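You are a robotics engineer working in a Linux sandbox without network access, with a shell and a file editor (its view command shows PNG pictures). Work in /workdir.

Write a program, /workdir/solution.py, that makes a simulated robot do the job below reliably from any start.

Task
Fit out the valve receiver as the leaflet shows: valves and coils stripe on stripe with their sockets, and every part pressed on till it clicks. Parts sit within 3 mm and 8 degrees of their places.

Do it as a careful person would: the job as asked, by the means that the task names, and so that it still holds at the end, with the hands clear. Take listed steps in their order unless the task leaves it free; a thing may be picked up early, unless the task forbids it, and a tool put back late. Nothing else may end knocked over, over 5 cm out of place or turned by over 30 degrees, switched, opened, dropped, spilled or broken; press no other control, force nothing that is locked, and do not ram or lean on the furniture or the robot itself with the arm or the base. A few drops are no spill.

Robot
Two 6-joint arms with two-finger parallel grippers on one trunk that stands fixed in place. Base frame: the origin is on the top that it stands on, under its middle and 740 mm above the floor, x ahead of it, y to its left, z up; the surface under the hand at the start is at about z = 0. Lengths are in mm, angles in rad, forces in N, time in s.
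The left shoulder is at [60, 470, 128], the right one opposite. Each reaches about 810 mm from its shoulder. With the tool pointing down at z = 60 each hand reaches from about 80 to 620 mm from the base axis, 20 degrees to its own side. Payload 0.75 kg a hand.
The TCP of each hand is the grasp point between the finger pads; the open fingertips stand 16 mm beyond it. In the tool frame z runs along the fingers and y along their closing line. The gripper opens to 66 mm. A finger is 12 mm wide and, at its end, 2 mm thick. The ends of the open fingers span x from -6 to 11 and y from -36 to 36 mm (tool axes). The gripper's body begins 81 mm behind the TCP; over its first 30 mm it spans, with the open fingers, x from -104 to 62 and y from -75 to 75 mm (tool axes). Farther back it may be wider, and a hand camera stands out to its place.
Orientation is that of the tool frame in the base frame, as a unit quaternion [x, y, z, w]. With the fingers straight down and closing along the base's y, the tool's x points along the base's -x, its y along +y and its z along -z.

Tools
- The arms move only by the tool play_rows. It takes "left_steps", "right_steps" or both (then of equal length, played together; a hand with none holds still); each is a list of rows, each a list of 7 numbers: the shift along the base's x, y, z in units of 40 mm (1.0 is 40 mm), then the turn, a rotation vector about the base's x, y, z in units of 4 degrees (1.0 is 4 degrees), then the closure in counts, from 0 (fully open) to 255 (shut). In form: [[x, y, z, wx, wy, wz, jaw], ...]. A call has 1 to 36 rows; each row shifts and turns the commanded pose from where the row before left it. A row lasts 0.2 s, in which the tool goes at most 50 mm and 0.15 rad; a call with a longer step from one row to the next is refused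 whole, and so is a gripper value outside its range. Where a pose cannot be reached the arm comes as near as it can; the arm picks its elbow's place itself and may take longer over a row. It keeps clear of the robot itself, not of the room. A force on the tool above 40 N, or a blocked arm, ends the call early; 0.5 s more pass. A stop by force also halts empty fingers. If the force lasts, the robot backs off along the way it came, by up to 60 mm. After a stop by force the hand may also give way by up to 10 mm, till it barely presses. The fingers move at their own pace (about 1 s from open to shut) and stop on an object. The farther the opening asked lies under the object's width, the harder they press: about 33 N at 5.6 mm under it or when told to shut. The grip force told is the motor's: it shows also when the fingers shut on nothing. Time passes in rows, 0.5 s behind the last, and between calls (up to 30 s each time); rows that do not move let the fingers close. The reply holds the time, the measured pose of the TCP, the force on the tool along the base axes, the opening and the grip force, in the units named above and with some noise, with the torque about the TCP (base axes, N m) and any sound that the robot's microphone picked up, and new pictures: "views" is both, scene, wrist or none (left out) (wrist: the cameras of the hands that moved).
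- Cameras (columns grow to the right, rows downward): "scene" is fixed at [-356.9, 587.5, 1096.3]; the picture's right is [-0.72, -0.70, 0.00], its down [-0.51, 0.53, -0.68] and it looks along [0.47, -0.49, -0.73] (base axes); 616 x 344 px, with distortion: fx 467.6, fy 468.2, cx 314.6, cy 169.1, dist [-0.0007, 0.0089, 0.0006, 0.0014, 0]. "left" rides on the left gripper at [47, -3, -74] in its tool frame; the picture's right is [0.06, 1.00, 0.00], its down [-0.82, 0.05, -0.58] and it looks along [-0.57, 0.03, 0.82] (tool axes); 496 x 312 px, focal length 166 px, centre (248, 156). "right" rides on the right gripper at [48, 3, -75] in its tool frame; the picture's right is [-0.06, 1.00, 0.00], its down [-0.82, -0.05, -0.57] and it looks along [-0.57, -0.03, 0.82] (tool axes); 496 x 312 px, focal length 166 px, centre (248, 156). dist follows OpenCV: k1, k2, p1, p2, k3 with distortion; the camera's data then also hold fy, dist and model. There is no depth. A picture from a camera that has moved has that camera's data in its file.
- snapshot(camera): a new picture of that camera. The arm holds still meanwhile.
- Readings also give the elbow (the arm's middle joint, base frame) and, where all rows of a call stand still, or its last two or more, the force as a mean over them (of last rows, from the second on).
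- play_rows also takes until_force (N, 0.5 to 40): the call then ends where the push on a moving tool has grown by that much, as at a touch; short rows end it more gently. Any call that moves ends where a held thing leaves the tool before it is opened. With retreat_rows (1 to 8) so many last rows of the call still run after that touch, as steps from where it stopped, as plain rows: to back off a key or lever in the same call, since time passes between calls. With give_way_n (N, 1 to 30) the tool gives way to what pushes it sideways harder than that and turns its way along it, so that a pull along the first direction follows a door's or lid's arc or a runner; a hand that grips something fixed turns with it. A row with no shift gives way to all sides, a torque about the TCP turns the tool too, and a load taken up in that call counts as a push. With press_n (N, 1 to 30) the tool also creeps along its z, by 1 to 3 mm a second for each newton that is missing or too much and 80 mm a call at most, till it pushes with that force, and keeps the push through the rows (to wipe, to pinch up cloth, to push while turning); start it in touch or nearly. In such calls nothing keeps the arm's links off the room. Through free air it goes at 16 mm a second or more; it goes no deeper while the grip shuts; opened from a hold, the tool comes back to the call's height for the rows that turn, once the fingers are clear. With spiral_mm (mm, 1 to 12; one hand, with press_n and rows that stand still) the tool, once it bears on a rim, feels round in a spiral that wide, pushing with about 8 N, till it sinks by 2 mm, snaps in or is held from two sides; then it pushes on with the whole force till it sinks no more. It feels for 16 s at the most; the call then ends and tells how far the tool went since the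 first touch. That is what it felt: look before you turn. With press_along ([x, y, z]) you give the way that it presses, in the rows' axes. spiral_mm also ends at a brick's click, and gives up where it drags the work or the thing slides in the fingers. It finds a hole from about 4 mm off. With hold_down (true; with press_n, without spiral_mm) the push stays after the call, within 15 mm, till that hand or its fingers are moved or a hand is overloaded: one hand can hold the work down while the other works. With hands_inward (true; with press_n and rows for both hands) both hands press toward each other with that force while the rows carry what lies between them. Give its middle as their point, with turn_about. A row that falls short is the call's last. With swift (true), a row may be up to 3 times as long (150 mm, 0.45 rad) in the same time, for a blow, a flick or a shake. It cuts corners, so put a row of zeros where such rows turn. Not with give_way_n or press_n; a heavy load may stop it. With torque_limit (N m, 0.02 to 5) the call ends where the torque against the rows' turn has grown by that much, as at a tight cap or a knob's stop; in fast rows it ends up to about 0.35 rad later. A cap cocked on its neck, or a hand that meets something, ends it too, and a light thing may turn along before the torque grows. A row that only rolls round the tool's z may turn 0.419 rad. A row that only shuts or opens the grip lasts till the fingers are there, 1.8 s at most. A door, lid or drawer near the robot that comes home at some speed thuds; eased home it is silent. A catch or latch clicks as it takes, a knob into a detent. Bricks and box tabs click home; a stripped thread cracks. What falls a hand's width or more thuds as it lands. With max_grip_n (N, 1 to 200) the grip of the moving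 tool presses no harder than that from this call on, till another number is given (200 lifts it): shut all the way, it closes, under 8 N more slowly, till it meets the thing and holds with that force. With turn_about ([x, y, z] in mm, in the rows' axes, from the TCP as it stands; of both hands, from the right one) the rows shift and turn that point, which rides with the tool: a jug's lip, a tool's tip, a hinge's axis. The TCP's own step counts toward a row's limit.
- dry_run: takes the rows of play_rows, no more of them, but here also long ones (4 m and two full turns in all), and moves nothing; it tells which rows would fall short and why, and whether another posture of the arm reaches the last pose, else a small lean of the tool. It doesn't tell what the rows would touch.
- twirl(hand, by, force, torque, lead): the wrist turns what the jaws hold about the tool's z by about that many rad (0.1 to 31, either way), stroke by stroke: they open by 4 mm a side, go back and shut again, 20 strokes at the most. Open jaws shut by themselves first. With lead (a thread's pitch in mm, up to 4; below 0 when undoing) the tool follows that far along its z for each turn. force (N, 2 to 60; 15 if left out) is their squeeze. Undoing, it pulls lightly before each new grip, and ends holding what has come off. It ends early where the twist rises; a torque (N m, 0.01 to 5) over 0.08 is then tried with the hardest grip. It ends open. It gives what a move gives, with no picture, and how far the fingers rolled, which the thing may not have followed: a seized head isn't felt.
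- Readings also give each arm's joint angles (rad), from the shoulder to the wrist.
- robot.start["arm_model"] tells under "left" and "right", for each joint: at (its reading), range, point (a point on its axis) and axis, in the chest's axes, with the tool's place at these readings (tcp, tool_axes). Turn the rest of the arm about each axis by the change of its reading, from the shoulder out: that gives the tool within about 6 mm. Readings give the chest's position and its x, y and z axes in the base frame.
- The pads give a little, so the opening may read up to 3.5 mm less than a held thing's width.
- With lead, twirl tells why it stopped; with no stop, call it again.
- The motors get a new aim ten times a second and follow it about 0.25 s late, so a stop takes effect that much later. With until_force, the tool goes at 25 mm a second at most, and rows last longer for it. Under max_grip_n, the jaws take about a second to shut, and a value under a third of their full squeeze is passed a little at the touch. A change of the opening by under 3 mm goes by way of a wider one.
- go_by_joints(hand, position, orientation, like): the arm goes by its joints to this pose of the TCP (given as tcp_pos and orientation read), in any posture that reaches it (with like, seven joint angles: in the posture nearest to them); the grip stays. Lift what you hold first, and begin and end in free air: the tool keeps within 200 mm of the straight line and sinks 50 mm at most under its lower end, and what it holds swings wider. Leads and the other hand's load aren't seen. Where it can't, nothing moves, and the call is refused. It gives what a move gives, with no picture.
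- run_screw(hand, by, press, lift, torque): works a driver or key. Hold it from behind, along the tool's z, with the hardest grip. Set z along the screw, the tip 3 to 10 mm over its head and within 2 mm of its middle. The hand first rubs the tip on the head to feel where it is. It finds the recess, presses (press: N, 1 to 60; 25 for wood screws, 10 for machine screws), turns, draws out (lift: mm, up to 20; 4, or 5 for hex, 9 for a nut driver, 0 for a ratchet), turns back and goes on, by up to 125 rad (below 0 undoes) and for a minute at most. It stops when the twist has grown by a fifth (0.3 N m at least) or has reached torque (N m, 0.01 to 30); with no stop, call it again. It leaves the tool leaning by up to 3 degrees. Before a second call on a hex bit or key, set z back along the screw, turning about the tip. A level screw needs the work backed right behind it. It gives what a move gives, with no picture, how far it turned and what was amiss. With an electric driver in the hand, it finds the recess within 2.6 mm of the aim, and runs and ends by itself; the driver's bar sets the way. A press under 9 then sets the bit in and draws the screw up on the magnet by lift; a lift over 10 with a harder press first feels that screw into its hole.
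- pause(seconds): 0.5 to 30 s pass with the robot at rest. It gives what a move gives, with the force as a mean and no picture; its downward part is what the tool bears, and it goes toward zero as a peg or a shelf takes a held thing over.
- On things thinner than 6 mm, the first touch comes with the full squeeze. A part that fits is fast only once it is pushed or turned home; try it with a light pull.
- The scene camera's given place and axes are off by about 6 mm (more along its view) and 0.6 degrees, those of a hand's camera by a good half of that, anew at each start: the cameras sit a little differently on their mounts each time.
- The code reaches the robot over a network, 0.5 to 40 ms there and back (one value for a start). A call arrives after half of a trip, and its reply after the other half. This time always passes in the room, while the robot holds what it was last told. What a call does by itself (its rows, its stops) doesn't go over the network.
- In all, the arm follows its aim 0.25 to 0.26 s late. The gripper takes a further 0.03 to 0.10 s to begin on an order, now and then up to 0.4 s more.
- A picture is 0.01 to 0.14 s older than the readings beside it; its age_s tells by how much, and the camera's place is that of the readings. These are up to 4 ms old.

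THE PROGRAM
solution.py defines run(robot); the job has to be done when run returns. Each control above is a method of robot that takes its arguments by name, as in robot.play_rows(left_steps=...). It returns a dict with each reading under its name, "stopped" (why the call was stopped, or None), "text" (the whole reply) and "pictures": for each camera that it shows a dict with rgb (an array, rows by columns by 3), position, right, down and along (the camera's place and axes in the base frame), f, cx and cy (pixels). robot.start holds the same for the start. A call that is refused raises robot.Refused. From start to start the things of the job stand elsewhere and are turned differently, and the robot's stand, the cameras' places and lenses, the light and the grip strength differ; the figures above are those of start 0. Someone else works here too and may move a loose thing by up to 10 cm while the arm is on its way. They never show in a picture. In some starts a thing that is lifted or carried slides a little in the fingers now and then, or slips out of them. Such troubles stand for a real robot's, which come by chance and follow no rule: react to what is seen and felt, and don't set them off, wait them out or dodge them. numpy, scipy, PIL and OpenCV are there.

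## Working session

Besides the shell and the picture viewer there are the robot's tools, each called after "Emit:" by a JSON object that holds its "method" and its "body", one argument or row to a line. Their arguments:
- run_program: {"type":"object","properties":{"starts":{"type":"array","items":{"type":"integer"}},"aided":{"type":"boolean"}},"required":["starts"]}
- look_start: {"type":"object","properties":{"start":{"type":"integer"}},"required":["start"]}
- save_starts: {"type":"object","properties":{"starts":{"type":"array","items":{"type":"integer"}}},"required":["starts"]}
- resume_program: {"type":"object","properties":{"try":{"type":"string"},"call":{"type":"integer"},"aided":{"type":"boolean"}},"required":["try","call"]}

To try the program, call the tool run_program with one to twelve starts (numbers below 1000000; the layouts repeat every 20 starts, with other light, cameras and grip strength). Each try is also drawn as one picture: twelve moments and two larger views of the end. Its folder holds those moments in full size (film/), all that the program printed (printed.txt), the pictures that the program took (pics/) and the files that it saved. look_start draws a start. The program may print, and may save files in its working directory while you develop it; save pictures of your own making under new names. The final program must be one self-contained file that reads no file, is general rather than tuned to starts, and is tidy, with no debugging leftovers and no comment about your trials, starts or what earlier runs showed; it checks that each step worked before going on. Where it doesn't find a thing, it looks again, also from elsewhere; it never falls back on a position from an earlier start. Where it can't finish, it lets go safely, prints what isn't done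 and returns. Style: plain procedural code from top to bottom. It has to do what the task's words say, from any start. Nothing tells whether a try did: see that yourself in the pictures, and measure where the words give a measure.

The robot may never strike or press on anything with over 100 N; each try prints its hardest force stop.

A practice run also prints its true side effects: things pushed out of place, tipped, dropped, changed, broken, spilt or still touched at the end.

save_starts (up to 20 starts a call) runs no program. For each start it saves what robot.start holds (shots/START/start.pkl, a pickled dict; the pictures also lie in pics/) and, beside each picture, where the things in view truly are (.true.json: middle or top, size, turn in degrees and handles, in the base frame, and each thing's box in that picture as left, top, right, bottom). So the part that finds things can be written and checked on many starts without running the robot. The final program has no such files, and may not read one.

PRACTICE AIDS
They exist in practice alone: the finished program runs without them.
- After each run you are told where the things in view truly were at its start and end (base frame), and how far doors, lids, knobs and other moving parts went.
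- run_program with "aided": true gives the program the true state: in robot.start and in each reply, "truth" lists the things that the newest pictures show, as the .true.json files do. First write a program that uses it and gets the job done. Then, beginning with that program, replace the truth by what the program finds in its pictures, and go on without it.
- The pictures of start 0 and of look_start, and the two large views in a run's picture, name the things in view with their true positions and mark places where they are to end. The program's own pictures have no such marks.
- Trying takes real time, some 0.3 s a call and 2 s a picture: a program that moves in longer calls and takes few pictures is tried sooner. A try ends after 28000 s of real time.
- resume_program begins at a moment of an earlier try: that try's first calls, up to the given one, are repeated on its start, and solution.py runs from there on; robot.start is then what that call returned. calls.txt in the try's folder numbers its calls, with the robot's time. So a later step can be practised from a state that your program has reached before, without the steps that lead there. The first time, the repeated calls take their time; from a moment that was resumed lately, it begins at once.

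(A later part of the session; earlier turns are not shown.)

```bash
cd /workdir; cat src/00* src/10_geometry.py src/20_things.py 2>/dev/null
```

```text
"""Fits out the valve receiver: valves, cans, coils, crystals and knobs, in the leaflet's order."""
from types import SimpleNamespace as Record

import cv2
import numpy as np

# ---------------------------------------------------------------- poses

UP = np.array([0.0, 0.0, 1.0])


def pose(rotation=np.eye(3), position=(0, 0, 0)):
    m = np.zeros(np.broadcast_shapes(rotation.shape[:-2], np.shape(position)[:-1]) + (4, 4))
    m[..., :3, :3], m[..., :3, 3], m[..., 3, 3] = rotation, position, 1
    return m


def shift(x, y, z):
    return pose(position=(x, y, z))


def turn(vector):
    return cv2.Rodrigues(np.asarray(vector, float))[0]


def turn_vector(rotation):
    sine = np.array([rotation[2, 1] - rotation[1, 2], rotation[0, 2] - rotation[2, 0],
                     rotation[1, 0] - rotation[0, 1]]) / 2
    size, cosine = np.linalg.norm(sine), (np.trace(rotation) - 1) / 2
    if cosine < -0.99:
        return cv2.Rodrigues(np.ascontiguousarray(rotation))[0].ravel()
    return sine * np.arctan2(size, cosine) / max(size, 1e-12)


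def plane_turn(a, i, j):
    m = np.zeros(np.shape(a) + (3, 3)) + np.eye(3)
    m[..., i, i], m[..., i, j], m[..., j, i], m[..., j, j] = np.cos(a), -np.sin(a), np.sin(a), np.cos(a)
    return m


def rx(a):
    return plane_turn(a, 1, 2)


def ry(a):
    return plane_turn(a, 2, 0)


def rz(a):
    return plane_turn(a, 0, 1)


def inverse(m):
    back = np.swapaxes(m[..., :3, :3], -1, -2)
    return pose(back, -(back @ m[..., :3, 3:])[..., 0])


def apply(m, points):
    origin = m[..., :3, 3] if np.ndim(points) == 1 else m[..., None, :3, 3]
    return np.asarray(points) @ np.swapaxes(m[..., :3, :3], -1, -2) + origin


def nudged(m, step):
    """m turned about its own origin by step[:3] and shifted by step[3:], in the outer axes."""
    return pose(turn(step[:3]) @ m[:3, :3], m[:3, 3] + step[3:])


def difference(a, b):
    """The step for which nudged(b, step) is a."""
    return np.r_[turn_vector(a[:3, :3] @ b[:3, :3].T), a[:3, 3] - b[:3, 3]]


def raised(m, height):
    return shift(0, 0, height) @ m


def unit(v):
    return v / np.maximum(np.linalg.norm(v, axis=-1, keepdims=True), 1e-12)


def wrap(a):
    return (a + np.pi) % (2 * np.pi) - np.pi


def leaning(heading, lean):
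    """Tool axes: fingers down, then leant towards the heading with the camera underneath (degrees)."""
    return rz(np.radians(heading)) @ ry(np.pi - np.radians(lean))


# ---------------------------------------------------------------- solids

GLASS, MIRROR = (115, 120, 118), (125, 125, 125)


def tinted(colour):
    return colour + 0.4 * (GLASS - colour)


def box(x0, x1, y0, y1, z0, z1, side=(0, 0, 0), top=None):
    return Record(round=False, pose=shift((x0 + x1) / 2, (y0 + y1) / 2, (z0 + z1) / 2),
                  size=np.array([x1 - x0, y1 - y0, z1 - z0]) / 2, side=side, top=top or side)


def cone(x, y, z0, z1, r0, r1, side=(0, 0, 0), top=None):
    return Record(round=True, pose=shift(x, y, z0), size=np.array([z1 - z0, r0, r1], float),
                  side=side, top=top or side)


def placed(m, solids):
    return [Record(round=s.round, pose=m @ s.pose, size=s.size, side=s.side, top=s.top) for s in solids]


def bounds(s):
    """Middle and radius of a ball round the solid."""
    if s.round:
        return s.pose[:3, 3] + s.pose[:3, 2] * s.size[0] / 2, np.hypot(s.size[0] / 2, s.size[1:].max())
    return s.pose[:3, 3], np.linalg.norm(s.size)


def distance(solids, points, far=40.0):
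    """Signed distance of each point from the nearest solid, up to far."""
    best = np.full(len(points), far)
    if not len(points):
        return best
    low, high = points.min(0) - far, points.max(0) + far
    for s in solids:
        middle, radius = bounds(s)
        if (middle + radius < low).any() or (middle - radius > high).any():
            continue
        p = (points - s.pose[:3, 3]) @ s.pose[:3, :3]
        if s.round:
            height, r0, r1 = s.size
            radius = r0 + (r1 - r0) * np.clip(p[:, 2] / height, 0, 1)
            out = np.stack([np.hypot(p[:, 0], p[:, 1]) - radius, np.abs(p[:, 2] - height / 2) - height / 2])
        else:
            out = (np.abs(p) - s.size).T
        best = np.minimum(best, np.sqrt((np.maximum(out, 0) ** 2).sum(0)) + np.minimum(out.max(0), 0))
    return best


def ray_hits(s, origin, rays):
    """Distance along each ray to the solid, and whether it meets an end face."""
    o = (origin - s.pose[:3, 3]) @ s.pose[:3, :3]
    d = rays @ s.pose[:3, :3]
    d = np.where(np.abs(d) < 1e-9, 1e-9, d)
    if not s.round:
        entry = (-np.sign(d) * s.size - o) / d
        near, far = entry.max(1), ((np.sign(d) * s.size - o) / d).min(1)
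        return np.where((near < far) & (near > 0), near, np.inf), entry.argmax(1) == 2
    height, r0, r1 = s.size
    slope = (r1 - r0) / height
    radius = r0 + slope * o[2]
    a = d[:, 0] ** 2 + d[:, 1] ** 2 - (slope * d[:, 2]) ** 2
    b = o[0] * d[:, 0] + o[1] * d[:, 1] - radius * slope * d[:, 2]
    root = b * b - a * (o[0] ** 2 + o[1] ** 2 - radius ** 2)
    wall = (-b - np.sqrt(np.maximum(root, 0))) / np.where(np.abs(a) < 1e-12, 1e-12, a)
    z = o[2] + wall * d[:, 2]
    wall = np.where((root > 0) & (z >= 0) & (z <= height) & (wall > 0), wall, np.inf)
    upward = d[:, 2] > 0
    end = (np.where(upward, 0, height) - o[2]) / d[:, 2]
    inside = np.hypot(o[0] + end * d[:, 0], o[1] + end * d[:, 1]) <= np.where(upward, r0, r1)
    end = np.where(inside & (end > 0), end, np.inf)
    return np.minimum(wall, end), end < wall


def cast(solids, origin, rays):
    """Distance, index and colour of the first opaque solid that each ray meets, and whether glass is before it."""
    depth, index, colour = np.full(len(rays), np.inf), np.full(len(rays), -1), np.full((len(rays), 3), 110.0)
    glass = depth.copy()
    for i, s in enumerate(solids):
        middle, radius = bounds(s)
        to = middle - origin
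        spare = to @ to - radius ** 2
        near = np.nonzero(rays @ to > np.sqrt(spare))[0] if spare > 0 else np.arange(len(rays))
        if len(near) and s.side is GLASS:
            glass[near] = np.minimum(glass[near], ray_hits(s, origin, rays[near])[0])
        elif len(near):
            t, end = ray_hits(s, origin, rays[near])
            first = t < depth[near]
            near = near[first]
            depth[near], index[near] = t[first], i
            colour[near] = np.where(end[first, None], s.top, s.side)
    return depth, index, np.where((glass < depth)[:, None], tinted(colour), colour), glass < depth


def outline(s, origin, spacing):
    """Points and tangents along the edges of the solid as seen from origin, spacing (rad) apart."""
    o = (origin - s.pose[:3, 3]) @ s.pose[:3, :3]
    step = np.clip(spacing * np.linalg.norm(o), 0.5, 12)
    lines, points, tangents = [], [np.zeros((0, 3))], [np.zeros((0, 3))]
    if s.round:
        height, r0, r1 = s.size
        for z, r in ((0, r0), (height, r1))[int(height < 1):]:
            a = np.linspace(0, 2 * np.pi, int(np.clip(2 * np.pi * r / step, 6, 64)), endpoint=False)
            points.append(np.stack([r * np.cos(a), r * np.sin(a), z + 0 * a], 1))
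            tangents.append(np.stack([-np.sin(a), np.cos(a), 0 * a], 1))
        cosine = (r0 + (r1 - r0) * o[2] / height) / max(np.hypot(o[0], o[1]), 1e-6)
        for sign in (-1, 1) if abs(cosine) < 1 else ():
            out = rz(np.arctan2(o[1], o[0]) + sign * np.arccos(cosine))[:, 0]
            lines.append((out * r0, out * r1 + UP * height))
    else:
        for along, b, c in ((0, 1, 2), (1, 2, 0), (2, 0, 1)):
            for sb, sc in ((-1, -1), (-1, 1), (1, -1), (1, 1)):
                if o[b] * sb > s.size[b] or o[c] * sc > s.size[c]:
                    middle, half = np.zeros(3), np.eye(3)[along] * s.size[along]
                    middle[b], middle[c] = sb * s.size[b], sc * s.size[c]
                    lines.append((middle - half, middle + half))
    for a, b in lines:
        count = int(min(np.linalg.norm(b - a) / step, 60))
        if count:
            points.append(a + (np.arange(count)[:, None] + 0.5) / count * (b - a))
            tangents.append(np.tile(unit(b - a), (count, 1)))
    return apply(s.pose, np.vstack(points)), np.vstack(tangents) @ s.pose[:3, :3].T


def skin(s, step):
    """Points spread over the surface of the solid."""
    if s.round:
        height, r0, r1 = s.size
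        a = np.linspace(0, 2 * np.pi, 12, endpoint=False)
        rings = [np.stack([r * np.cos(a), r * np.sin(a), t * height + 0 * a], 1)
                 for t in np.linspace(0, 1, int(height / step) + 2) for r in [r0 + (r1 - r0) * t]]
        return apply(s.pose, np.vstack(rings + [[0, 0, 0], [0, 0, height]]))
    grid = np.stack(np.meshgrid(*[np.linspace(-h, h, int(2 * h / step) + 2) for h in s.size]), -1).reshape(-1, 3)
    return apply(s.pose, grid[(np.abs(grid) > s.size - 1e-6).any(1)])


# ---------------------------------------------------------------- the receiver, from the middle of its work board

BOARD_TOP, DECK, SOCKET_TOP, HOLDER_TOP, RING_TOP = 9.0, 59.0, 74.0, 71.3, 24.0
SOCKETS = {"V1": (58.6, 117.4), "RED": (58.6, 52.6), "V2": (58.6, -12.2),
           "GREEN": (0.1, 85.0), "OUTPUT": (-2.1, 14.2), "RECT": (-8.2, -56.7)}
HOLDERS = {"BLUE": (-62.8, 40.4), "YELLOW": (-62.8, -16.3)}
SHAFTS = {"GAIN": (-58.7, 113.3), "TUNE": (-58.7, -101.3)}
RINGS = [(-5.4, 192.3), (-5.4, 258.1), (-5.4, -188.3), (-5.4, -255.1), (98.7, -186.2), (98.7, -252.9)]
SLOTS = [(-101.4, -255.3), (-101.4, -188.5)]
TABLE = [box(-150, 900, -900, 900, -40, 0, (165, 158, 140))]
PAPER = (195, 195, 185)
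LEAFLET = [box(0, 193, -210, 210, 0, 4, PAPER)] + placed(pose(ry(np.radians(27)), (10.5, 0, 2)),
                                                         [box(0, 1, -210, 210, 0, 297, PAPER)])


def receiver_solids():
    """The board with its rings and slots, and the bare chassis."""
    wood, wood_side = (145, 114, 80), (60, 46, 33)
    solids = [box(-160, 160, -290, 290, 0, BOARD_TOP, (110, 85, 58), (58, 80, 100)),
              box(-88.5, 87.6, -145.5, 145.7, BOARD_TOP, DECK, (42, 47, 48), (98, 103, 99)),
              box(22.8, 82.5, -139.2, -69.5, DECK, 120.5, (25, 25, 25), (42, 42, 42)),
              cone(-16.4, -125.4, DECK, 102, 13.2, 13.2, (75, 75, 73), (125, 125, 122)),
              box(-157.9, -148.2, -56, 54, BOARD_TOP, BOARD_TOP + 0.2, (185, 185, 175))]
    for x, y in SOCKETS.values():
        solids += [cone(x, y, DECK, SOCKET_TOP, 17.5, 17.5, (32, 21, 16), (70, 48, 40)),
                   cone(x, y, SOCKET_TOP, SOCKET_TOP + 0.1, 4, 4, (10, 8, 8)),
                   cone(x - 14.1, y, SOCKET_TOP, SOCKET_TOP + 0.2, 2.2, 2.2, (190, 185, 175)),
                   box(x - 17.9, x - 17, y - 1.6, y + 1.6, DECK + 1.5, SOCKET_TOP - 1.2, (140, 138, 130))]
    for (x, y), label in zip(HOLDERS.values(), ((48, 66, 115), (165, 128, 45))):
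        solids += [box(x - 7.6, x + 7.6, y - 15.1, y + 15.1, DECK, HOLDER_TOP, (105, 100, 90), (215, 212, 197)),
                   box(x - 17, x - 11.4, y - 15, y + 15, DECK, DECK + 0.2, label)]
    for x, y in SHAFTS.values():
        solids += [cone(x, y, DECK, DECK + 4.3, 6.4, 6.4, (55, 46, 27), (110, 86, 40)),
                   cone(x, y, DECK + 4.3, DECK + 20.7, 3, 3, (72, 68, 60), (135, 135, 133))]
    for x, y in RINGS:
        solids += [cone(x, y, BOARD_TOP, RING_TOP, 15.1, 15.1, wood_side, wood),
                   cone(x, y, RING_TOP, RING_TOP + 0.1, 11.4, 11.4, (45, 41, 35))]
    for x, y in SLOTS:
        solids += [box(x + d - 3.4, x + d + 3.4, y - 15.1, y + 15.1, BOARD_TOP, 20.2, wood_side, wood)
                   for d in (-5.4, 5.4)]
    return solids


# ---------------------------------------------------------------- the parts: foot at the origin, stripe towards -y

BLACK, STEEL, WHITE, COPPER = (32, 31, 30), (140, 140, 138), (200, 200, 190), (100, 50, 18)


def lathe(profile, side, top=None):
    return [cone(0, 0, z0, z1, r0, r1, side, top) for (z0, r0), (z1, r1) in zip(profile, profile[1:]) if z1 > z0]


def octal_base(radius, colour):
    return lathe([(14.7, radius), (30.6, radius)], colour) + lathe([(1, 3.7), (14.7, 3.7)], colour)


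def electrodes(low, high, width, depth, mica):
    discs = [cone(0, 0, z - 0.2, z + 0.2, mica, mica, (95, 95, 92)) for z in (low, high)]
    return discs + [box(-width / 2, width / 2, -depth / 2, depth / 2, low, high, (35, 35, 37))]


def new_kind(name, solids, hull, holds, **traits):
    """holds: heights and widths at which to grip. entry: the way from the first touch to the seat. stripe: its radius.
    symmetry: the turn after which it fits again. bite: how far the fingertips may pass its axis when it lies."""
    points = np.vstack([skin(s, 12) for s in hull])
    usual = dict(stripe=None, symmetry=360, turn_step=15, stands=True, entry=13, bite=12, best_slant=24, best_height=21,
                 pins=14.7,                 length=points[:, 2].max(), widest=2 * points[:, 0].max(), lying=points[:, 1].max())
    return Record(name=name, solids=solids, hull=hull, points=points, holds=holds, **{**usual, **traits})


def small_valve():
    solids = (octal_base(15.25, BLACK) + lathe([(30.6, 14.2), (70.8, 14.1), (75.5, 12.8)], GLASS)
              + electrodes(41.2, 66.5, 12.7, 7, 9) + lathe([(75.5, 12.7), (79.6, 9.3), (82.1, 3.7)], (60, 62, 63)))
    hull = lathe([(0, 10), (14, 10), (14, 15), (30, 15), (30, 14), (72, 14), (82, 7)], BLACK)
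    return new_kind("small valve", solids, hull, [(23, 30), (38, 28), (52, 28), (65, 28)], stripe=15.7)


def tall_valve():
    bulb = [(30.6, 15.3), (50, 20), (64, 22.2), (78, 20), (91, 15.3), (102, 14.4)]
    solids = (octal_base(16.6, (75, 36, 28)) + lathe(bulb, GLASS) + electrodes(40.8, 82.2, 20, 10, 13.1)
              + lathe([(102, 14.3), (109, 10.5), (112, 5)], (60, 62, 63)))
    hull = lathe([(0, 10), (14, 10), (14, 16.5), (34, 16.5)] + bulb[1:] + [(112, 8)], BLACK)
    return new_kind("tall valve", solids, hull, [(23, 33), (64, 44), (96, 29.5)], stripe=17)


def metal_valve():
    body = [(30.6, 16.5), (33.7, 16.5), (33.7, 12.9), (81, 12.9), (84.3, 10.8)]
    hull = lathe([(0, 10), (14, 10), (14, 15), (30.6, 15)] + body, BLACK)
    return new_kind("black metal valve", octal_base(15.3, BLACK) + lathe(body, BLACK), hull,
                    [(22, 30.3), (46, 26), (60, 26), (73, 26)], stripe=15.7)


def coil(name, colour, winding):
    solids = (octal_base(15.3, colour) + lathe([(30.6, 15), (78, 15), (78, 16.8), (80.3, 16.8)], colour)
              + lathe([(z, 15.4) for z in winding], COPPER))
    hull = lathe([(0, 10), (14, 10), (14, 15), (77, 15), (77, 16.5), (80, 16.5)], BLACK)
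    return new_kind(name, solids, hull, [(23, 30), (37, 30), (52, 30), (66, 30)], stripe=15.7)


def crystal(name, colour):
    solids = [box(-10.1, 10.1, -4.8, 4.8, 10.2, 38.8, colour), box(-7.8, 7.8, -5, 5, 16.4, 35.1, MIRROR)]
    solids += [cone(x, 0, 0.3, 10.2, 0.8, 0.8, MIRROR) for x in (-6.2, 6.2)]
    return new_kind(name, solids, [solids[0], box(-7, 7, -2, 2, 0, 10)], [(18, 20), (24, 20), (31, 20)],
                    symmetry=180, turn_step=90, pins=10.2, stands=False, entry=9, bite=3.2, best_slant=45, best_height=24)


def can():
    solids = lathe([(0, 21.1), (91.5, 21.1), (93, 19.5)], MIRROR)
    return new_kind("screening can", solids, solids, [(22, 42), (38, 42), (54, 42), (70, 42)], symmetry=15, entry=86, pins=0,
                    best_slant=32, best_height=50)


def knob():
    body = lathe([(0, 15), (17, 14.7), (21, 12.3)], BLACK)
    return new_kind("fluted knob", body + lathe([(21, 8.5), (21.2, 8.5)], STEEL), body, [(10, 30)], symmetry=15,
                    entry=16, pins=0.1, best_slant=20, best_height=7)


KINDS = {kind.name: kind for kind in (
    small_valve(), can(), coil("green coil", (28, 85, 42), (37.5, 47)), coil("red coil", (140, 36, 32), (37.2, 55.2)),
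    metal_valve(), tall_valve(), crystal("yellow crystal", (140, 108, 25)), crystal("blue crystal", (30, 44, 100)),
    knob())}

# the leaflet's steps: which kind goes where, and how high its foot then is
STEPS = [("small valve", SOCKETS["V1"], 61), ("small valve", SOCKETS["V2"], 61),
         ("screening can", SOCKETS["V1"], 59), ("screening can", SOCKETS["V2"], 59),
         ("red coil", SOCKETS["RED"], 61), ("green coil", SOCKETS["GREEN"], 61),
         ("tall valve", SOCKETS["OUTPUT"], 61), ("black metal valve", SOCKETS["RECT"], 61),
         ("yellow crystal", HOLDERS["YELLOW"], 62.3), ("blue crystal", HOLDERS["BLUE"], 62.3),
         ("fluted knob", SHAFTS["GAIN"], 64), ("fluted knob", SHAFTS["TUNE"], 64)]


def new_part(kind, m):
    return Record(kind=kind, pose=m, stripe=0.0, evidence=np.zeros(360), views=[], hand=None, seated=False,
                  lost=False, share=0.0, promise=0.0, ends=1.0, failures=[])
```

```bash
cd /workdir; cat src/30_arms.py src/40_cameras.py
```

```text
# ---------------------------------------------------------------- arms

SHOULDERS = {"left": np.array([60.0, 470, 128]), "right": np.array([60.0, -470, 128])}
UPPER_ARM, FOREARM, HAND_LENGTH = np.array([59.55, 0, 300]), 300.0, 199.75
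JOINT_LOW = np.array([-2.6, -1.7, 0.42, -2.9, 0.3, -2.95])
JOINT_HIGH = np.array([2.6, 1.17, 2.75, 2.9, 2.13, 2.95])
JOINT_PLAY = np.array([0.004, 0.014, 0.009, 0.004, 0.0045, 0.0045])
FULL_OPENING = 66.0
HAND_BODY = [box(-32, 30, -75, 75, -116, -81), box(34, 62, -14, 14, -97, -71),
             box(-110, -58, -22, 22, -146, -97), box(-38, 38, -38, 38, -215, -116)]
BODY_POINTS = np.vstack([skin(s, 22) for s in HAND_BODY])
# cross-sections of a finger: z, x from and to, y from and to beyond half the opening
FINGER = np.array([[16, -3, 10, 0, 2.5], [8, -6, 11, 0.7, 5.5], [0, -8, 13, 1.5, 9], [-12, -12, 15, 2.7, 14],
                   [-26, -16, 18, 4, 19.5], [-39, -21, 21, 5.5, 25], [-48, -25, 27, 6.5, 27],
                   [-58, -25, 25, 7.5, 28], [-70, -23, 21, 8, 28]])
FINGER_POINTS = np.array([(x, y, z) for z, x0, x1, y0, y1 in FINGER for x in (x0, (x0 + x1) / 2, x1)
                          for y in (y0, y1)])

robot = None
world = Record(reading={}, sounds=[], hands={}, parts=[], board=None, receiver=[], fixtures=[], heights=None)


def forward(side, q):
    upper = rz(q[..., 0]) @ ry(q[..., 1])
    fore = upper @ ry(q[..., 2])
    rotation = fore @ rz(q[..., 3]) @ ry(q[..., 4]) @ rz(q[..., 5])
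    return pose(rotation, SHOULDERS[side] + upper @ UPPER_ARM + fore[..., 2] * FOREARM + rotation[..., 2] * HAND_LENGTH)


def backward(side, m):
    """Joint angles (elbow up) for tool poses; the elbow is straight where the arm is too short."""
    x, y, z = np.moveaxis(m[..., :3, 3] - HAND_LENGTH * m[..., :3, 2] - SHOULDERS[side], -1, 0)
    upper, offset = np.linalg.norm(UPPER_ARM), np.arctan2(UPPER_ARM[0], UPPER_ARM[2])
    cosine = np.clip((x * x + y * y + z * z - upper ** 2 - FOREARM ** 2) / (2 * upper * FOREARM), -1, 1)
    waist, bend = np.arctan2(y, x), np.arccos(cosine)
    shoulder = np.arctan2(np.hypot(x, y), z) - offset - np.arctan2(FOREARM * np.sin(bend), upper + FOREARM * cosine)
    w = ry(-shoulder - bend - offset) @ rz(-waist) @ m[..., :3, :3]
    return np.stack([waist, shoulder, bend + offset, np.arctan2(w[..., 1, 2], w[..., 0, 2]),
                     np.arccos(np.clip(w[..., 2, 2], -1, 1)), np.arctan2(w[..., 2, 1], -w[..., 2, 0])], -1)


def read_pose(side):
    quaternion = unit(np.array(world.reading[side + "_orientation"]))
    half = np.arctan2(np.linalg.norm(quaternion[:3]), quaternion[3])
    return pose(turn(2 * half * unit(quaternion[:3])), world.reading[side + "_tcp_pos"])


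def jacobian(side, q):
    """How the tool is nudged by each joint."""
    upper, fore = rz(q[0]) @ ry(q[1]), rz(q[0]) @ ry(q[1] + q[2])
    tip = forward(side, q)
    axes = np.array([UP, upper[:, 1], upper[:, 1], fore[:, 2], (fore @ rz(q[3]))[:, 1], tip[:3, 2]])
    wrist = tip[:3, 3] - HAND_LENGTH * tip[:3, 2]
    points = np.array([SHOULDERS[side]] * 2 + [SHOULDERS[side] + upper @ UPPER_ARM] + [wrist] * 3)
    return np.vstack([axes.T, np.cross(axes, tip[:3, 3] - points).T])


def read_joints(hand):
    """The joint angles, refined by the more exact reading of the tool's position."""
    q = np.array(world.reading[hand.side + "_joint angles"])[[0, 1, 3, 4, 5, 6]]
    if hand.side == "left":
        q = q * [-1, 1, 1, -1, 1, -1]
    weight = np.array([1, 1, 1, 0.008, 0.008, 0.008])
    slope = jacobian(hand.side, q) * weight[:, None]
    miss = difference(read_pose(hand.side), forward(hand.side, q)) * weight
    return q + np.linalg.solve(slope.T @ slope + np.eye(6), slope.T @ miss)


def opening(hand):
    return world.reading[hand.side + "_gripper_width"]


def base_error(hand, errors):
    return nudged(shift(*SHOULDERS[hand.side]), errors[6:12]) @ shift(*-SHOULDERS[hand.side])


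def tool_at(hand, q, errors=None):
    """Where the tool truly is at these readings. errors: of the joints, the arm's base and the camera's mount."""
    errors = hand.errors if errors is None else errors
    return base_error(hand, errors) @ forward(hand.side, q + errors[:6])


def tool(hand):
    return tool_at(hand, read_joints(hand))


def mount(hand, errors=None):
    return nudged(hand.mount, (hand.errors if errors is None else errors)[12:])


def joints_for(hand, m):
    """The readings at which the tool truly is at m."""
    return backward(hand.side, inverse(base_error(hand, hand.errors)) @ m) - hand.errors[:6]


def leeway(q):
    """How far the joints are from the nearest end of their ranges."""
    return np.minimum(q - JOINT_LOW, JOINT_HIGH - q).min(-1)


def finger_points(width):
    one = FINGER_POINTS + np.multiply.outer(width, [[0, 0.5, 0]])
    return np.concatenate([one, one * [1, -1, 1]], -2)


def jaw_count(width):
    return float(np.clip(255 * (1 - width / FULL_OPENING), 0, 255))


def take_reply(reply):
    world.reading = {**world.reading, "stopped": None, **reply}
    world.sounds += str(reply.get("heard") or "").split(",")
    return world.reading


def play(hand, rows, **options):
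    return take_reply(robot.play_rows(**{hand.side + "_steps": rows}, **options))


def drive(hand, path, rest=0, **options):
    """Plays a path of joint readings, leading each joint by its play so that friction does not hold it back."""
    q = read_joints(hand)
    for start in range(0, len(path), 32):
        before, slack, rows = q, hand.slack, []
        aim = forward(hand.side, q + slack)
        for target in path[start:start + 32]:
            moving = np.abs(target - q) > 0.0006
            slack = np.where(moving, np.sign(target - q) * JOINT_PLAY, slack)
            q = np.where(moving, target, q)
            step = difference(forward(hand.side, q + slack), aim)
            aim = forward(hand.side, q + slack)
            count = int(max(np.linalg.norm(step[:3]) / 0.148, np.linalg.norm(step[3:]) / 49.5)) + 1
            rows += [[*step[3:] / 40 / count, *np.degrees(step[:3]) / 4 / count, hand.jaw]] * count
        rows += [[0, 0, 0, 0, 0, 0, hand.jaw]] * rest * (start + 32 >= len(path))
        for first in range(0, len(rows), 36):
            if play(hand, rows[first:first + 36], **options)["stopped"]:
                break
        reached = read_joints(hand)
        hand.slack = np.where(np.abs(reached - before) > 0.03, slack,
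                              np.clip(slack + q - reached, -1.2 * JOINT_PLAY, 1.2 * JOINT_PLAY))
        if world.reading["stopped"]:
            return False
        q = reached
    return True


def line_path(hand, start, goal, step=25.0):
    """Joint readings along a straight line of the tool, or None if the arm cannot follow it."""
    change = difference(goal, start)
    count = int(max(np.linalg.norm(change[3:]) / step, np.linalg.norm(change[:3]) / (0.004 * step))) + 1
    path = joints_for(hand, np.array([nudged(start, change * i / count) for i in range(count + 1)]))
    return list(path[1:]) if leeway(path[1:]).min() > 0 and np.abs(np.diff(path, axis=0)).max() < 0.6 else None


def joint_path(hand, start, goal):
    poses = forward(hand.side, np.linspace(start, goal, 7))
    steps = np.array([difference(a, b) for a, b in zip(poses, poses[1:])])
    count = int(6 * max(np.linalg.norm(steps[:, :3], axis=1).max() / 0.13,
                        np.linalg.norm(steps[:, 3:], axis=1).max() / 42)) + 1
    return list(np.linspace(start, goal, count + 1)[1:])


def nudge(hand, steps, **options):
    """Plays steps of the tool, each a turn and a shift in the base's axes."""
    return play(hand, [[*step[3:] / 40, *np.degrees(step[:3]) / 4, hand.jaw] for step in steps], **options)


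def outward(hand):
    return unit((read_pose(hand.side)[:3, 3] - SHOULDERS[hand.side]) * [1, 1, 0])


def swoop(hand, goal, height=24.0, sway=5.0):
    """Rises and comes down again on goal. Coming the same way each time, the joints' friction repeats itself."""
    change = difference(goal, tool(hand))
    rise, aside = np.r_[0, 0, 0, UP * height], np.r_[0, 0, 0, np.cross(UP, outward(hand)) * sway]
    count = int(max(np.linalg.norm(change[:3]) / 0.12, np.linalg.norm(change[3:]) / 30)) + 1
    nudge(hand, [rise] + [(change + aside) / count] * count + [-aside - rise / 4] + [-rise / 4] * 3 + [0 * rise])
    hand.slack = JOINT_PLAY * np.clip(np.linalg.solve(jacobian(hand.side, read_joints(hand)), -rise) / JOINT_PLAY, -1, 1)


def set_opening(hand, width, **options):
    hand.jaw = jaw_count(width)
    play(hand, [[0, 0, 0, 0, 0, 0, hand.jaw]] * 2, **options)


# ---------------------------------------------------------------- pictures and edges

FOCAL, CENTRE, WIDTH, HEIGHT = 166.0, np.array([247.5, 155.5]), 496, 312
# straight stretches of the outline of the finger on the +y side, with the finger to their one side
FINGER_RIM = np.array([[[0.4, 0, 15.5], [7.2, 0.1, 15.7]], [[8.9, 3.2, 13.9], [15.3, 15.5, -16.4]],
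                       [[24.8, 10.5, -44], [26, 23.4, -44.1]], [[-22, 5.9, -43.4], [-2.1, 0.3, 12.7]],
                       [[10.3, 6.1, -41.9], [8.7, 5.8, -34.9]], [[17.8, 7.4, -51.3], [10.8, 6.8, -43.8]],
                       [[3.5, 7.4, -56.3], [14.9, 7.6, -56.1]]])


def project(camera, points):
    p = (np.asarray(points) - camera[:3, 3]) @ camera[:3, :3]
    return p[..., :2] / np.maximum(p[..., 2:], 1e-3) * FOCAL + CENTRE


def rays_of(camera, pixels):
    return unit(np.concatenate([(pixels - CENTRE) / FOCAL, np.ones(pixels.shape[:-1] + (1,))], -1) @ camera[:3, :3].T)


def log_colour(rgb):
    return np.log(np.asarray(rgb, np.float32) + 20)


def sample(image, pixels):
    flat = np.clip(pixels, -9, 9999).astype(np.float32).reshape(-1, 2)
    if not len(flat):
        return np.zeros(pixels.shape[:-1] + image.shape[2:], image.dtype)
    grid = np.vstack([flat, np.zeros((-len(flat) % 256, 2), np.float32)]).reshape(-1, 256, 2)
    values = cv2.remap(image, grid, None, cv2.INTER_LINEAR, borderMode=cv2.BORDER_REPLICATE)
    return values.reshape((-1,) + image.shape[2:])[:len(flat)].reshape(pixels.shape[:-1] + image.shape[2:])


def finger_mask(camera_mount, width, margin=2):
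    """1 where the picture shows a finger, and along the picture's border."""
    mask = np.zeros((HEIGHT, WIDTH), np.uint8)
    corners = np.array([[(x, y + width / 2, z) for x in (x0, x1) for y in (y0, y1)] for z, x0, x1, y0, y1 in FINGER])
    corners[0, :, 0] += [2, 2, -1, -1]
    corners[1:3, :, 0] += [2, 2, -1, -1]
    for sign in (-1, 1):
        for pair in zip(corners, corners[1:]):
            pixels = np.clip(project(camera_mount, np.vstack(pair) * [1, sign, 1]), -3000, 3000)
            cv2.fillConvexPoly(mask, cv2.convexHull(np.rint(pixels).astype(np.int32)), 1)
    mask = cv2.dilate(mask, np.ones((2 * margin + 1,) * 2))
    mask[:2] = mask[-2:] = mask[:, :2] = mask[:, -2:] = 1
    return mask.astype(np.float32)


def model_edges(own, others, camera, mask, spacing=3.0):
    """The visible edge points of own, their outward normals in the picture, and what lies inside and outside."""
    origin = camera[:3, 3]
    pieces = [outline(s, origin, spacing / FOCAL) for s in own]
    points, tangents = np.vstack([p[0] for p in pieces]), np.vstack([p[1] for p in pieces])
    owner = np.concatenate([np.full(len(p[0]), i) for i, p in enumerate(pieces)])
    pixels = project(camera, points)
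    keep = ((points - origin) @ camera[:3, 2] > 15) & (sample(mask, pixels) < 0.1)
    points, tangents, owner, pixels = points[keep], tangents[keep], owner[keep], pixels[keep]
    normals = unit(project(camera, points + 0.1 * tangents) - pixels)[:, ::-1] * [-1, 1]
    rays = rays_of(camera, np.vstack([pixels, pixels - 0.8 * normals, pixels + 0.8 * normals]))
    depth, index, colour, glassy = (a.reshape((3, len(points)) + a.shape[1:]) for a in cast(own + others, origin, rays))
    clear, shiny = np.array([(s.side is GLASS, s.side is MIRROR) for s in own])[owner].T
    flip, i = np.where(clear, glassy[2], index[2] == owner), np.arange(len(points))
    inner, outer = (1 + flip, i), (2 - flip, i)
    foreign = (index[outer] < 0) | (index[outer] >= len(own))
    stark = np.linalg.norm(log_colour(colour[1]) - log_colour(colour[2]), axis=1) > 0.1
    keep = np.where(clear, glassy[inner] & ~glassy[outer] & (index[1] == index[2]) & foreign,
                    (index[inner] == owner) & (foreign | stark | shiny & (index[1] != index[2])))
    keep &= depth[0] > np.linalg.norm(points - origin, axis=1) - 1
    edges = dict(points=points, normals=np.where(flip[:, None], -normals, normals), inner=colour[inner],
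                 outer=colour[outer], foreign=foreign, clear=clear, shiny=shiny, owner=owner)
    return Record(**{name: values[keep] for name, values in edges.items()})


def find_edges(image, pixels, edges, reach):
    """Offset along each normal to the edge that is most like the expected one, a weight for it, and how well such an
    edge would show there. What lies behind the model is taken from the picture."""
    offsets = np.arange(-reach - 2.5, reach + 2.51, 0.5)
    profile = sample(image, pixels[:, None] + offsets[None, :, None] * edges.normals[:, None])
    logs, behind, offsets = log_colour(profile), profile[:, 8:], offsets[4:-4]
    contrast, change = logs[:, 6:-2] - logs[:, 2:-6], profile[:, 5:-3] - profile[:, 3:-5]
    steps = (np.where(edges.foreign[:, None, None], logs[:, 8:], log_colour(edges.outer)[:, None])
             - log_colour(np.where(edges.clear[:, None, None], tinted(behind), edges.inner[:, None])))
    steps = np.where(edges.shiny[:, None, None], 0.45 * unit(contrast), steps)
    size, wanted = np.linalg.norm(steps, axis=2), unit(steps)
    along, slope = (contrast * wanted).sum(2), (change * wanted).sum(2)
    fit = along - 0.5 * np.sqrt(np.maximum((contrast ** 2).sum(2) - along ** 2, 0))
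    likeness = np.minimum(fit / (0.5 * np.maximum(size, 0.25)), 1.2)
    peak = (slope[:, 1:-1] >= slope[:, :-2]) & (slope[:, 1:-1] > slope[:, 2:])
    score = peak * likeness[:, 1:-1] * np.exp(-(offsets[1:-1] / reach) ** 2)
    i, k = np.arange(len(pixels)), score.argmax(1) + 1
    a, b, c = slope[i, k - 1], slope[i, k], slope[i, k + 1]
    found = offsets[k] + 0.5 * np.clip(0.5 * (a - c) / np.minimum(a - 2 * b + c, -1e-6), -1, 1)
    weight = np.clip(2 * likeness[i, k] - 0.4, 0, 1) * (score.max(1) > 0)
    return found, weight, np.maximum(np.clip(size[:, len(offsets) // 2] / 0.35, 0, 1) ** 2, weight)


def edge_motion(camera, points, normals, pivot):
    """How far each edge point moves along its normal when it is nudged about the pivot."""
    p = (points - camera[:3, 3]) @ camera[:3, :3]
    slope = np.c_[normals, -(normals * p[:, :2]).sum(1) / p[:, 2]] * FOCAL / p[:, 2:] @ camera[:3, :3].T
    return np.c_[np.cross(points - pivot, slope), slope]


def robust_step(motion, found, weight, reach, stiffness, strain):
    """The step that best explains the edge offsets, against a spring that is already strained."""
    step = np.zeros(motion.shape[1])
    for _ in range(4):
        trust = weight / (1 + ((found - motion @ step) / (0.3 * reach)) ** 2) ** 2
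        information = motion.T @ (motion * trust[:, None])
        step = np.linalg.solve(information + stiffness, motion.T @ (trust * found) - stiffness @ strain)
    return step, trust, information


def coarse_turn(image, pixels, edges, reach):
    """The turn of the camera, up to reach degrees, that lays the most model edges on edges of the picture."""
    soft = cv2.GaussianBlur(log_colour(image), (0, 0), 1.2)
    gradient = np.dstack([cv2.Sobel(soft, -1, 1, 0), cv2.Sobel(soft, -1, 0, 1)]) / 8
    some = slice(None, None, len(pixels) // 300 + 1)
    steps, normals = (log_colour(edges.outer) - log_colour(edges.inner))[some], edges.normals[some]
    wanted = (np.c_[steps * normals[:, :1], steps * normals[:, 1:]] / (0.2 * (steps ** 2).sum(1) + 0.004)[:, None])
    rays = rays_of(np.eye(4), pixels[some])
    pans = np.radians(np.arange(-reach, reach + 0.01, 0.7))
    best = (-1, None)
    for roll in np.radians(np.arange(-reach, reach + 0.01, 1.5)):
        turns = np.array([turn((a, b, roll)) for a in pans for b in pans])
        spots = np.rint(project(np.eye(4), np.einsum("rij,nj->rni", turns, rays))).astype(int)
        seen = gradient[np.clip(spots[..., 1], 0, HEIGHT - 1), np.clip(spots[..., 0], 0, WIDTH - 1)]
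        scores = np.clip(np.einsum("rnk,nk->rn", seen, wanted.astype(np.float32)), -0.3, 1).mean(1)
        best = max(best, (scores.max(), turns[scores.argmax()].T), key=lambda pair: pair[0])
    return best[1]


# ---------------------------------------------------------------- calibration

def new_hand(side):
    picture = robot.start["pictures"][side]
    camera = pose(turn(turn_vector(np.c_[picture["right"], picture["down"], picture["along"]])), picture["position"])
    spread = np.r_[np.radians([1.0, 1.0, 1.0, 3.0, 2.0, 4.0]), np.radians([0.8, 0.8, 0.1]), [4, 4, 4],
                   np.radians([0.4, 0.4, 0.4]), [4, 3, 4]]
    return Record(side=side, mount=inverse(read_pose(side)) @ camera, errors=np.zeros(18),
                  covariance=np.diag(spread ** 2), slack=np.zeros(6), jaw=0.0, held=None)


def learn(hand, sensitivity, innovation, noise):
    """One Kalman update of the hand's errors."""
    gain = hand.covariance @ sensitivity.T @ np.linalg.inv(sensitivity @ hand.covariance @ sensitivity.T + noise)
    hand.errors = hand.errors + gain @ innovation
    hand.covariance = (np.eye(18) - gain @ sensitivity) @ hand.covariance


def calibrate_mount(hand, rgb):
    """Finds how the camera sits on the hand from the outline of the open fingers."""
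    image = rgb.astype(np.float32)
    along = FINGER_RIM[:, 1] - FINGER_RIM[:, 0]
    points = (FINGER_RIM[:, :1] + np.linspace(0, 1, 12)[:, None] * along[:, None]).reshape(-1, 3)
    points, along = points + [0, FULL_OPENING / 2, 0], np.repeat(along, 12, 0)
    points, along = np.vstack([points, points * [1, -1, 1]]), np.vstack([along, along * [-1, 1, -1]])
    stiffness, fits = np.diag([1e4] * 3 + [0.05] * 3), []
    for start in [(0, 0, 0)] + [tuple(7 * sign * axis) for axis in np.eye(3) for sign in (-1, 1)]:
        camera = shift(*start) @ hand.mount
        for reach in (20, 14, 9, 6, 4, 2):
            pixels = project(camera, points)
            normals = unit(project(camera, points + 0.01 * along) - pixels)[:, ::-1] * [1, -1]
            edges = Record(normals=normals, inner=0 * normals[:, :1] + BLACK, outer=0 * normals[:, :1] + (85, 85, 85),
                           **dict.fromkeys(("foreign", "clear", "shiny"), np.zeros(len(points), bool)))
            found, weight, _ = find_edges(image, pixels, edges, reach)
            weight = weight * ((pixels > 2) & (pixels < [WIDTH - 3, HEIGHT - 3])).all(1)
            step, trust, information = robust_step(-edge_motion(camera, points, normals, camera[:3, 3]), found,
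                                                   weight, reach, stiffness, difference(camera, hand.mount))
            camera = nudged(camera, step)
        fits.append((trust.mean(), camera, information))
    quality, camera, information = max(fits, key=lambda fit: fit[0])
    if quality > 0.35:
        noise = 3 * np.linalg.inv(information + stiffness) + np.diag([0.002] * 3 + [0.3] * 3) ** 2
        learn(hand, np.eye(18)[12:], difference(camera, mount(hand)), noise)
    return quality


def locate_camera(hand, rgb, solids):
    """The view of this picture, with the camera's pose fitted to the receiver; the hand learns from the fit."""
    q = read_joints(hand)
    expected = tool_at(hand, q) @ mount(hand)
    sensitivity = np.stack([difference(tool_at(hand, q, e) @ mount(hand, e), expected) / 1e-4
                            for e in hand.errors + 1e-4 * np.eye(18)], 1)
    scatter = np.diag([0.002] * 3 + [0.6] * 3) ** 2
    doubt = sensitivity @ hand.covariance @ sensitivity.T + scatter
    view = Record(rgb=rgb, image=rgb.astype(np.float32), camera=expected, hand=hand, quality=0.0, width=opening(hand),
                  joints=q, mount=mount(hand), mask=finger_mask(mount(hand), opening(hand)))
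    mask = view.mask
    if hand.held is not None:
        mask = mask.copy()
        pixels = project(mount(hand), apply(hand.grip, hand.held.kind.points))
        hull = cv2.convexHull(np.rint(np.clip(pixels, -3000, 3000)).astype(np.int32))
        cv2.fillConvexPoly(mask, hull, 1)
        cv2.polylines(mask, [hull], True, 1, 9)
    camera, stiffness = expected, np.linalg.inv(2 * doubt)
    edges = model_edges(world.receiver, solids + TABLE, camera, mask)
    if len(edges.points) < 60:
        return view
    blur = np.degrees(np.sqrt(np.diag(doubt)[:3].max() + np.diag(doubt)[3:].max() / 200 ** 2))
    reaches = (3, 2, 1.5)
    if blur > 0.5:
        camera = camera @ pose(coarse_turn(view.image, project(camera, edges.points), edges, min(9, 1 + 2.5 * blur)))
        reaches = (6, 5, 4, 3, 2, 1.5)
    for reach in reaches:
        if reach in (6, 4):
            edges = model_edges(world.receiver, solids + TABLE, camera, mask)
        found, weight, _ = find_edges(view.image, project(camera, edges.points), edges, reach)
        step, trust, information = robust_step(-edge_motion(camera, edges.points, edges.normals, camera[:3, 3]),
                                               found, weight, reach, stiffness, difference(camera, expected))
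        camera = nudged(camera, step)
    view.quality = trust.mean() if len(trust) else 0.0
    if view.quality > 0.25 and trust.sum() > 40:
        view.camera = camera
        learn(hand, sensitivity, difference(camera, expected), scatter + 4 * np.linalg.inv(information + stiffness))
        view.mount = mount(hand)
    return view


def look(hand):
    picture = take_reply(robot.snapshot(camera=hand.side))["pictures"][hand.side]
    return locate_camera(hand, picture["rgb"], part_solids())
```

```bash
cd /workdir; cat src/43_colours.py src/45_fitting.py
```

```text
# ---------------------------------------------------------------- colours

PIXELS = np.stack(np.meshgrid(np.arange(0.5, WIDTH, 2), np.arange(0.5, HEIGHT, 2)), -1)
PALETTE = np.array([BLACK, (66, 68, 68), MIRROR, (140, 36, 32), (28, 85, 42), (140, 108, 25), (30, 44, 100),
                    (75, 36, 28), (75, 36, 12)], np.float32)
VIVID = np.std(log_colour(PALETTE), 1)
PITCH = 4.0


def unlikeness(image, expected, darkest, brightest, palest, tolerance):
    """How far each pixel is from the expected colour, which may be shaded, lit or paled within these limits."""
    wanted = log_colour(expected * np.clip(image.sum(-1) / expected.sum(-1), darkest, brightest)[..., None])
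    logs = log_colour(image)
    tone, wanted_tone = logs - logs.mean(-1, keepdims=True), wanted - wanted.mean(-1, keepdims=True)
    strength = np.clip((tone * wanted_tone).sum(-1) / ((wanted_tone ** 2).sum(-1) + 1e-6), palest, 2 - palest)
    off_tone = ((tone - strength[..., None] * wanted_tone) ** 2).sum(-1)
    return np.log1p(((logs - wanted).mean(-1) ** 2 / 9 + off_tone) / tolerance ** 2)


def set_against(view, solids):
    """Notes in the view how far the solids are, its white-balanced picture, and where that shows something else."""
    depth, _, colour, _ = cast(solids, view.camera[:3, 3], rays_of(view.camera, PIXELS).reshape(-1, 3))
    view.depth, expected = (cv2.resize(np.float32(values).reshape(*PIXELS.shape[:2], -1), (WIDTH, HEIGHT))
                            for values in (np.minimum(depth, 2000), colour))
    image, expected = cv2.GaussianBlur(view.image, (0, 0), 0.6), cv2.GaussianBlur(expected, (0, 0), 1.0)
    ratio = np.log((image + 1) / (expected + 1))[view.mask == 0][::7]
    tones = ratio - ratio.mean(1, keepdims=True)
    plain = np.argsort(np.abs(tones).sum(1) + view.depth[view.mask == 0][::7] / 2000)[:len(tones) // 3]
    view.balanced = image / np.exp(np.median(tones[plain], 0) + np.percentile(ratio[plain].mean(1), 70))
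    tolerance = 0.035 + 0.07 * cv2.morphologyEx(log_colour(expected), cv2.MORPH_GRADIENT, np.ones((3, 3))).max(2)
    view.strange = np.min([unlikeness(view.balanced, np.roll(expected, offset, (0, 1)), 0.55, 1.2, 0.9, tolerance)
                           for offset in ((0, 0), (1, 1), (1, -1), (-1, 1), (-1, -1))], 0).clip(0, 3)


def likeness(colours, strange, shade):
    """How much more these colours look like a shade of the palette than like the background."""
    return np.clip(strange - unlikeness(colours, PALETTE[shade], 0.5, 1.9, 0.55, 0.035 + 0.15 * VIVID[shade]), -1.5, 2)


def sight(view, points):
    """Where the view shows these points, and how well."""
    pixels, back = project(view.camera, points), view.camera[:3, 3] - points
    far = np.linalg.norm(back, axis=-1)
    seen = (1 - sample(view.mask, pixels)) * (sample(view.depth, pixels) > far - 6) * (back @ view.camera[:3, 2] < 0)
    return pixels, np.float32(seen * np.minimum(250 / far, 1.2) ** 2 * np.clip(back[..., 2] / far / 0.3 - 1.3, 0, 1))


def probes(kind, rotation):
    """Points on and round a part that is turned so, from its middle, with a weight and a shade for each."""
    solids = placed(pose(rotation) @ shift(0, 0, -kind.length / 2), kind.solids)
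    step = PITCH * (1 + (kind.length > 50))
    places = np.dstack(np.meshgrid(*[np.arange(-80, 81, step)] * 2)).reshape(-1, 2)
    rays = unit(np.c_[places, np.full(len(places), -3000)])
    depth, index, colours, _ = cast(solids, 3000 * UP, rays)
    points, colours = 3000 * UP + rays[index >= 0] * depth[index >= 0, None], colours[index >= 0]
    if rotation[2, 2] > 0.9:
        core = (np.arange(20, kind.length - 10, 5) - kind.length / 2)[:, None] * rotation[:, 2]
        points = np.vstack([points, core])
        colours = np.vstack([colours] + [cast(solids, p + [0, 200, 0], -np.eye(3)[1:2])[2] for p in core])
    shades = np.linalg.norm(log_colour(colours)[:, None] - log_colour(PALETTE), axis=2).argmin(1)
    weights = (0.3 + VIVID[shades]) / np.sqrt(np.bincount(shades)[shades])
    gaps = np.linalg.norm(places[:, None] - points[:, :2], axis=2)
    ring = np.abs(gaps.min(1) - 5 - 1.3 * step) < step / 2
    nearest = gaps[ring].argmin(1)
    return (np.vstack([points, np.c_[places[ring], points[nearest, 2]]]),
            np.r_[weights / weights.sum(), np.full(len(nearest), -0.9 / len(nearest))], np.r_[shades, shades[nearest]])


def colour_merit(kind, m, views):
    """How much the colours in the views speak for a part of this kind at m."""
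    points, weights, shades = probes(kind, m[:3, :3])
    total, seen = np.zeros(len(points)), 0.4
    for view in views:
        pixels, worth = sight(view, points + apply(m, UP * kind.length / 2))
        total += worth * likeness(sample(view.balanced, pixels), sample(view.strange, pixels), shades)
        seen = seen + worth
    return weights @ np.where(weights > 0, total / seen, np.maximum(total / seen, 0))


def pin_sign(m, view):
    """How clearly the view shows a crystal's two pins below m."""
    across = np.arange(-1.5, 1.6, 0.5)[:, None] + [-3, 0, 3]
    points = np.array([[[[(x + dx, 0, z) for z in (2, 4, 6)] for dx in row] for row in across] for x in (-6.2, 6.2)])
    pixels, worth = sight(view, apply(m, points.reshape(-1, 3)).reshape(points.shape))
    left, middle, right = np.moveaxis(log_colour(sample(view.image, pixels)).mean(-1), 2, 0)
    ridges = np.maximum(np.minimum(middle - left, middle - right), np.minimum(left - middle, right - middle))
    return worth.min() * np.clip(6 * ridges.mean(2).min(0).max(), 0, 1)


def mouth_sign(m, view):
    """How much the foot of a can at m looks open: dull grey, where a closed end would mirror the ground."""
    points = apply(m, rz(np.arange(0, 6.2, 0.4)) @ [10, 0, 0])
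    pixels, worth = sight(view, points)
    rays = unit(points - view.camera[:3, 3])
    facing = rays @ m[:3, 2]
    mirrored = cast(world.receiver + TABLE, m[:3, 3], rays - 2 * facing[:, None] * m[:3, 2])[2]
    colours = sample(view.balanced, pixels)
    signs = unlikeness(colours, mirrored, 0.6, 1.1, 0.5, 0.04) - unlikeness(colours, PALETTE[1], 0.6, 1.25, 1, 0.04)
    return np.mean(worth * (facing > 0.35) * signs.clip(-1, 1))


# ---------------------------------------------------------------- fitting parts to pictures

def frame_of(view, in_hand):
    return view.camera @ inverse(view.mount) if in_hand else np.eye(4)


def fit_solids(solids, start, views, others, stiffness, reaches, in_hand=False):
    """Lays the solids' edges on those of the views. Returns their pose and the share of edges found in each view."""
    m = start
    for reach in reaches:
        motions, matches = [], []
        for view in views:
            frame = frame_of(view, in_hand)
            edges = model_edges(placed(frame @ m, solids), others, view.camera, view.mask, 2.0)
            matches.append(find_edges(view.image, project(view.camera, edges.points), edges, reach))
            motions.append(edge_motion(inverse(frame) @ view.camera, apply(inverse(frame), edges.points),
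                                       edges.normals, m[:3, 3]))
        found, weight, _ = np.hstack(matches)
        step = robust_step(np.vstack(motions), found, weight, reach, stiffness, difference(m, start))[0]
        m = nudged(m, step)
    return m, np.array([weight @ np.exp(-(found - motion @ step) ** 2) / (showing.sum() + 10)
                        for motion, (found, weight, showing) in zip(motions, matches)])


def fit_part(part, start, views, others, springs, reaches, in_hand=False):
    """Fits the part from the pose start on. springs: how stiffly it is held there, in turn and in place."""
    kind, middle = part.kind, shift(0, 0, part.kind.length / 2)
    stiffness = np.diag(np.array(springs, float))
    stiffness[:3, :3] += 1e6 * (kind.turn_step < 90) * np.outer(start[:3, 2], start[:3, 2])
    solids = placed(inverse(middle) @ pose(rz(part.stripe)), kind.solids)
    m, shares = fit_solids(solids, start @ middle, views, others, stiffness, reaches, in_hand)
    return m @ inverse(middle), shares


def stripe_seen(part):
    return part.evidence.max() > 0.35


def stripe_signs(part, m, view, others):
    """For each degree round the base of the part at m, how much the view speaks for or against a stripe there."""
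    out = rz(np.radians(np.arange(360))) @ [0, -1, 0]
    points = apply(m, out * part.kind.stripe + np.array([18.5, 21, 23.5, 26])[:, None, None] * UP)
    to_camera, pixels = view.camera[:3, 3] - points, project(view.camera, points)
    far = np.linalg.norm(to_camera, axis=2)
    facing = (unit(to_camera) * (out @ m[:3, :3].T)).sum(2)
    depth = cast(others, view.camera[:3, 3], -unit(to_camera).reshape(-1, 3))[0].reshape(far.shape)
    seen = (facing > 0.1) & (sample(view.mask, pixels) < 0.5) & (depth > far - 3) & (to_camera @ view.camera[:3, 2] < 0)
    white = (sample(view.image, pixels).min(2) * seen).sum(0) / np.maximum(seen.sum(0), 1)
    seen, degrees = seen.sum(0) >= 2, np.arange(360)
    along, step = unit(pixels[3] - pixels[0]), np.roll(pixels[1], 1, 0) - pixels[1]
    scale = np.maximum(np.abs(along[:, 0] * step[:, 1] - along[:, 1] * step[:, 0]), 0.03)
    gap = np.minimum(6.5 + 1.7 / scale, 26).astype(int)
    flanks = [np.where(seen[k], white[k], np.nan) for k in ((degrees - gap) % 360, (degrees + gap) % 360)]
    middle = np.mean([np.roll(white, k) for k in range(-5, 6)], 0)
    ridge = np.log((middle + 15) / (np.fmax(*flanks) + 15)) * np.where(np.isnan(sum(flanks)), 0.6, 1)
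    usable = np.roll(seen, 6) & np.roll(seen, -6) & ~np.isnan(ridge)
    return np.where(usable, np.minimum(scale / 0.25, 1.2) ** 2 * (ridge.clip(0) - 0.42), 0)


def look_for_stripe(part, m, view, others):
    """Gathers what the view tells of the white stripe, and places the stripe where it is seen or may be hidden."""
    angles = np.radians(np.arange(360))
    part.evidence = part.evidence + stripe_signs(part, m, view, others)
    if stripe_seen(part):
        weights = np.maximum(part.evidence - 0.3 * part.evidence.max(), 0)
        weights *= np.abs(wrap(angles - angles[part.evidence.argmax()])) < 0.3
        part.stripe = np.angle(weights @ np.exp(1j * angles))
    else:
        part.stripe = angles[(np.exp(4 * np.cos(angles[:, None] - angles)) @ part.evidence).argmax()]


def surroundings(part):
    return world.receiver + TABLE + [s for other in world.parts if other is not part and not other.hand
                               for s in placed(other.pose, other.kind.solids)]


def middle_of(part):
    return apply(part.pose, UP * part.kind.length / 2)


def judge(part, start, views, reaches):
    """Fits the resting part to the views from start on. Returns its pose, and how well edges and colours agree."""
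    m, shares = fit_part(part, start, views, surroundings(part), (100, 100, 60, 0.03, 0.03, 0.15), reaches)
    return m, shares.sum() / (len(shares) + 0.2) + 0.2 * colour_merit(part.kind, m, views)


def tell_ends(part, views):
    """Turns a lying part end for end if the views speak for that."""
    kind, options = part.kind, []
    if abs(part.pose[2, 2]) < 0.5:
        for start in (part.pose, part.pose @ pose(ry(np.pi), UP * (kind.length + kind.pins))):
            m, promise = judge(part, start, part.views, (4, 3, 2, 1.5))
            sign = mouth_sign if kind.pins == 0 else pin_sign if kind.turn_step == 90 else lambda *_: 0
            options.append((promise + 0.2 * sum(sign(m, view) for view in views), m, promise))
        part.ends = options[0][0] - options[1][0]
        _, part.pose, part.promise = max(options, key=lambda option: option[0])


def see_part(part, view):
    """Refines the pose of a resting part by one more view. Tells whether the view shows it there."""
    others, springs = surroundings(part), (300, 300, 60, 0.05, 0.05, 0.5)
    m, shares = fit_part(part, part.pose, [view], others, springs, (7, 5, 3, 2, 1.5))
    part.share = shares[0]
    if shares[0] < 0.2:
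        return False
    if np.linalg.norm(apply(m, UP * part.kind.length / 2) - apply(part.pose, UP * part.kind.length / 2)) > 4:
        part.views = []
    part.views = part.views[-2:] + [view]
    part.pose = fit_part(part, m, part.views, others, springs, (2, 1.5))[0]
    if part.kind.stripe:
        look_for_stripe(part, part.pose, view, others)
    return True


def see_grip(hand, view):
    """Finds how the part lies in the fingers. Tells whether the view shows it."""
    part, others = hand.held, surroundings(hand.held)
    springs, fits = (2000, 30, 600, 0.02, 0.3, 0.02), []
    for pivot, slip in ((0, 0), (0, 7), (0, -7), (0.2, 0), (-0.2, 0), (0, 14)):
        start = shift(*PAD) @ pose(ry(pivot)) @ shift(*-PAD) @ hand.grip @ shift(0, 0, -slip)
        fits.append(fit_part(part, start, [view], others, springs, (8, 6, 4, 3, 2, 1.5), True))
        if fits[0][1][0] > 0.4:
            break
    m, shares = max(fits, key=lambda fit: fit[1][0] + 0.08 * (fit is fits[0]))
    part.share = shares[0]
    if shares[0] > 0.2:
        hand.grip = m
    if part.kind.stripe:
        part.evidence *= 0.3
        look_for_stripe(part, frame_of(view, True) @ hand.grip, view, others)
    return shares[0] > 0.2
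```

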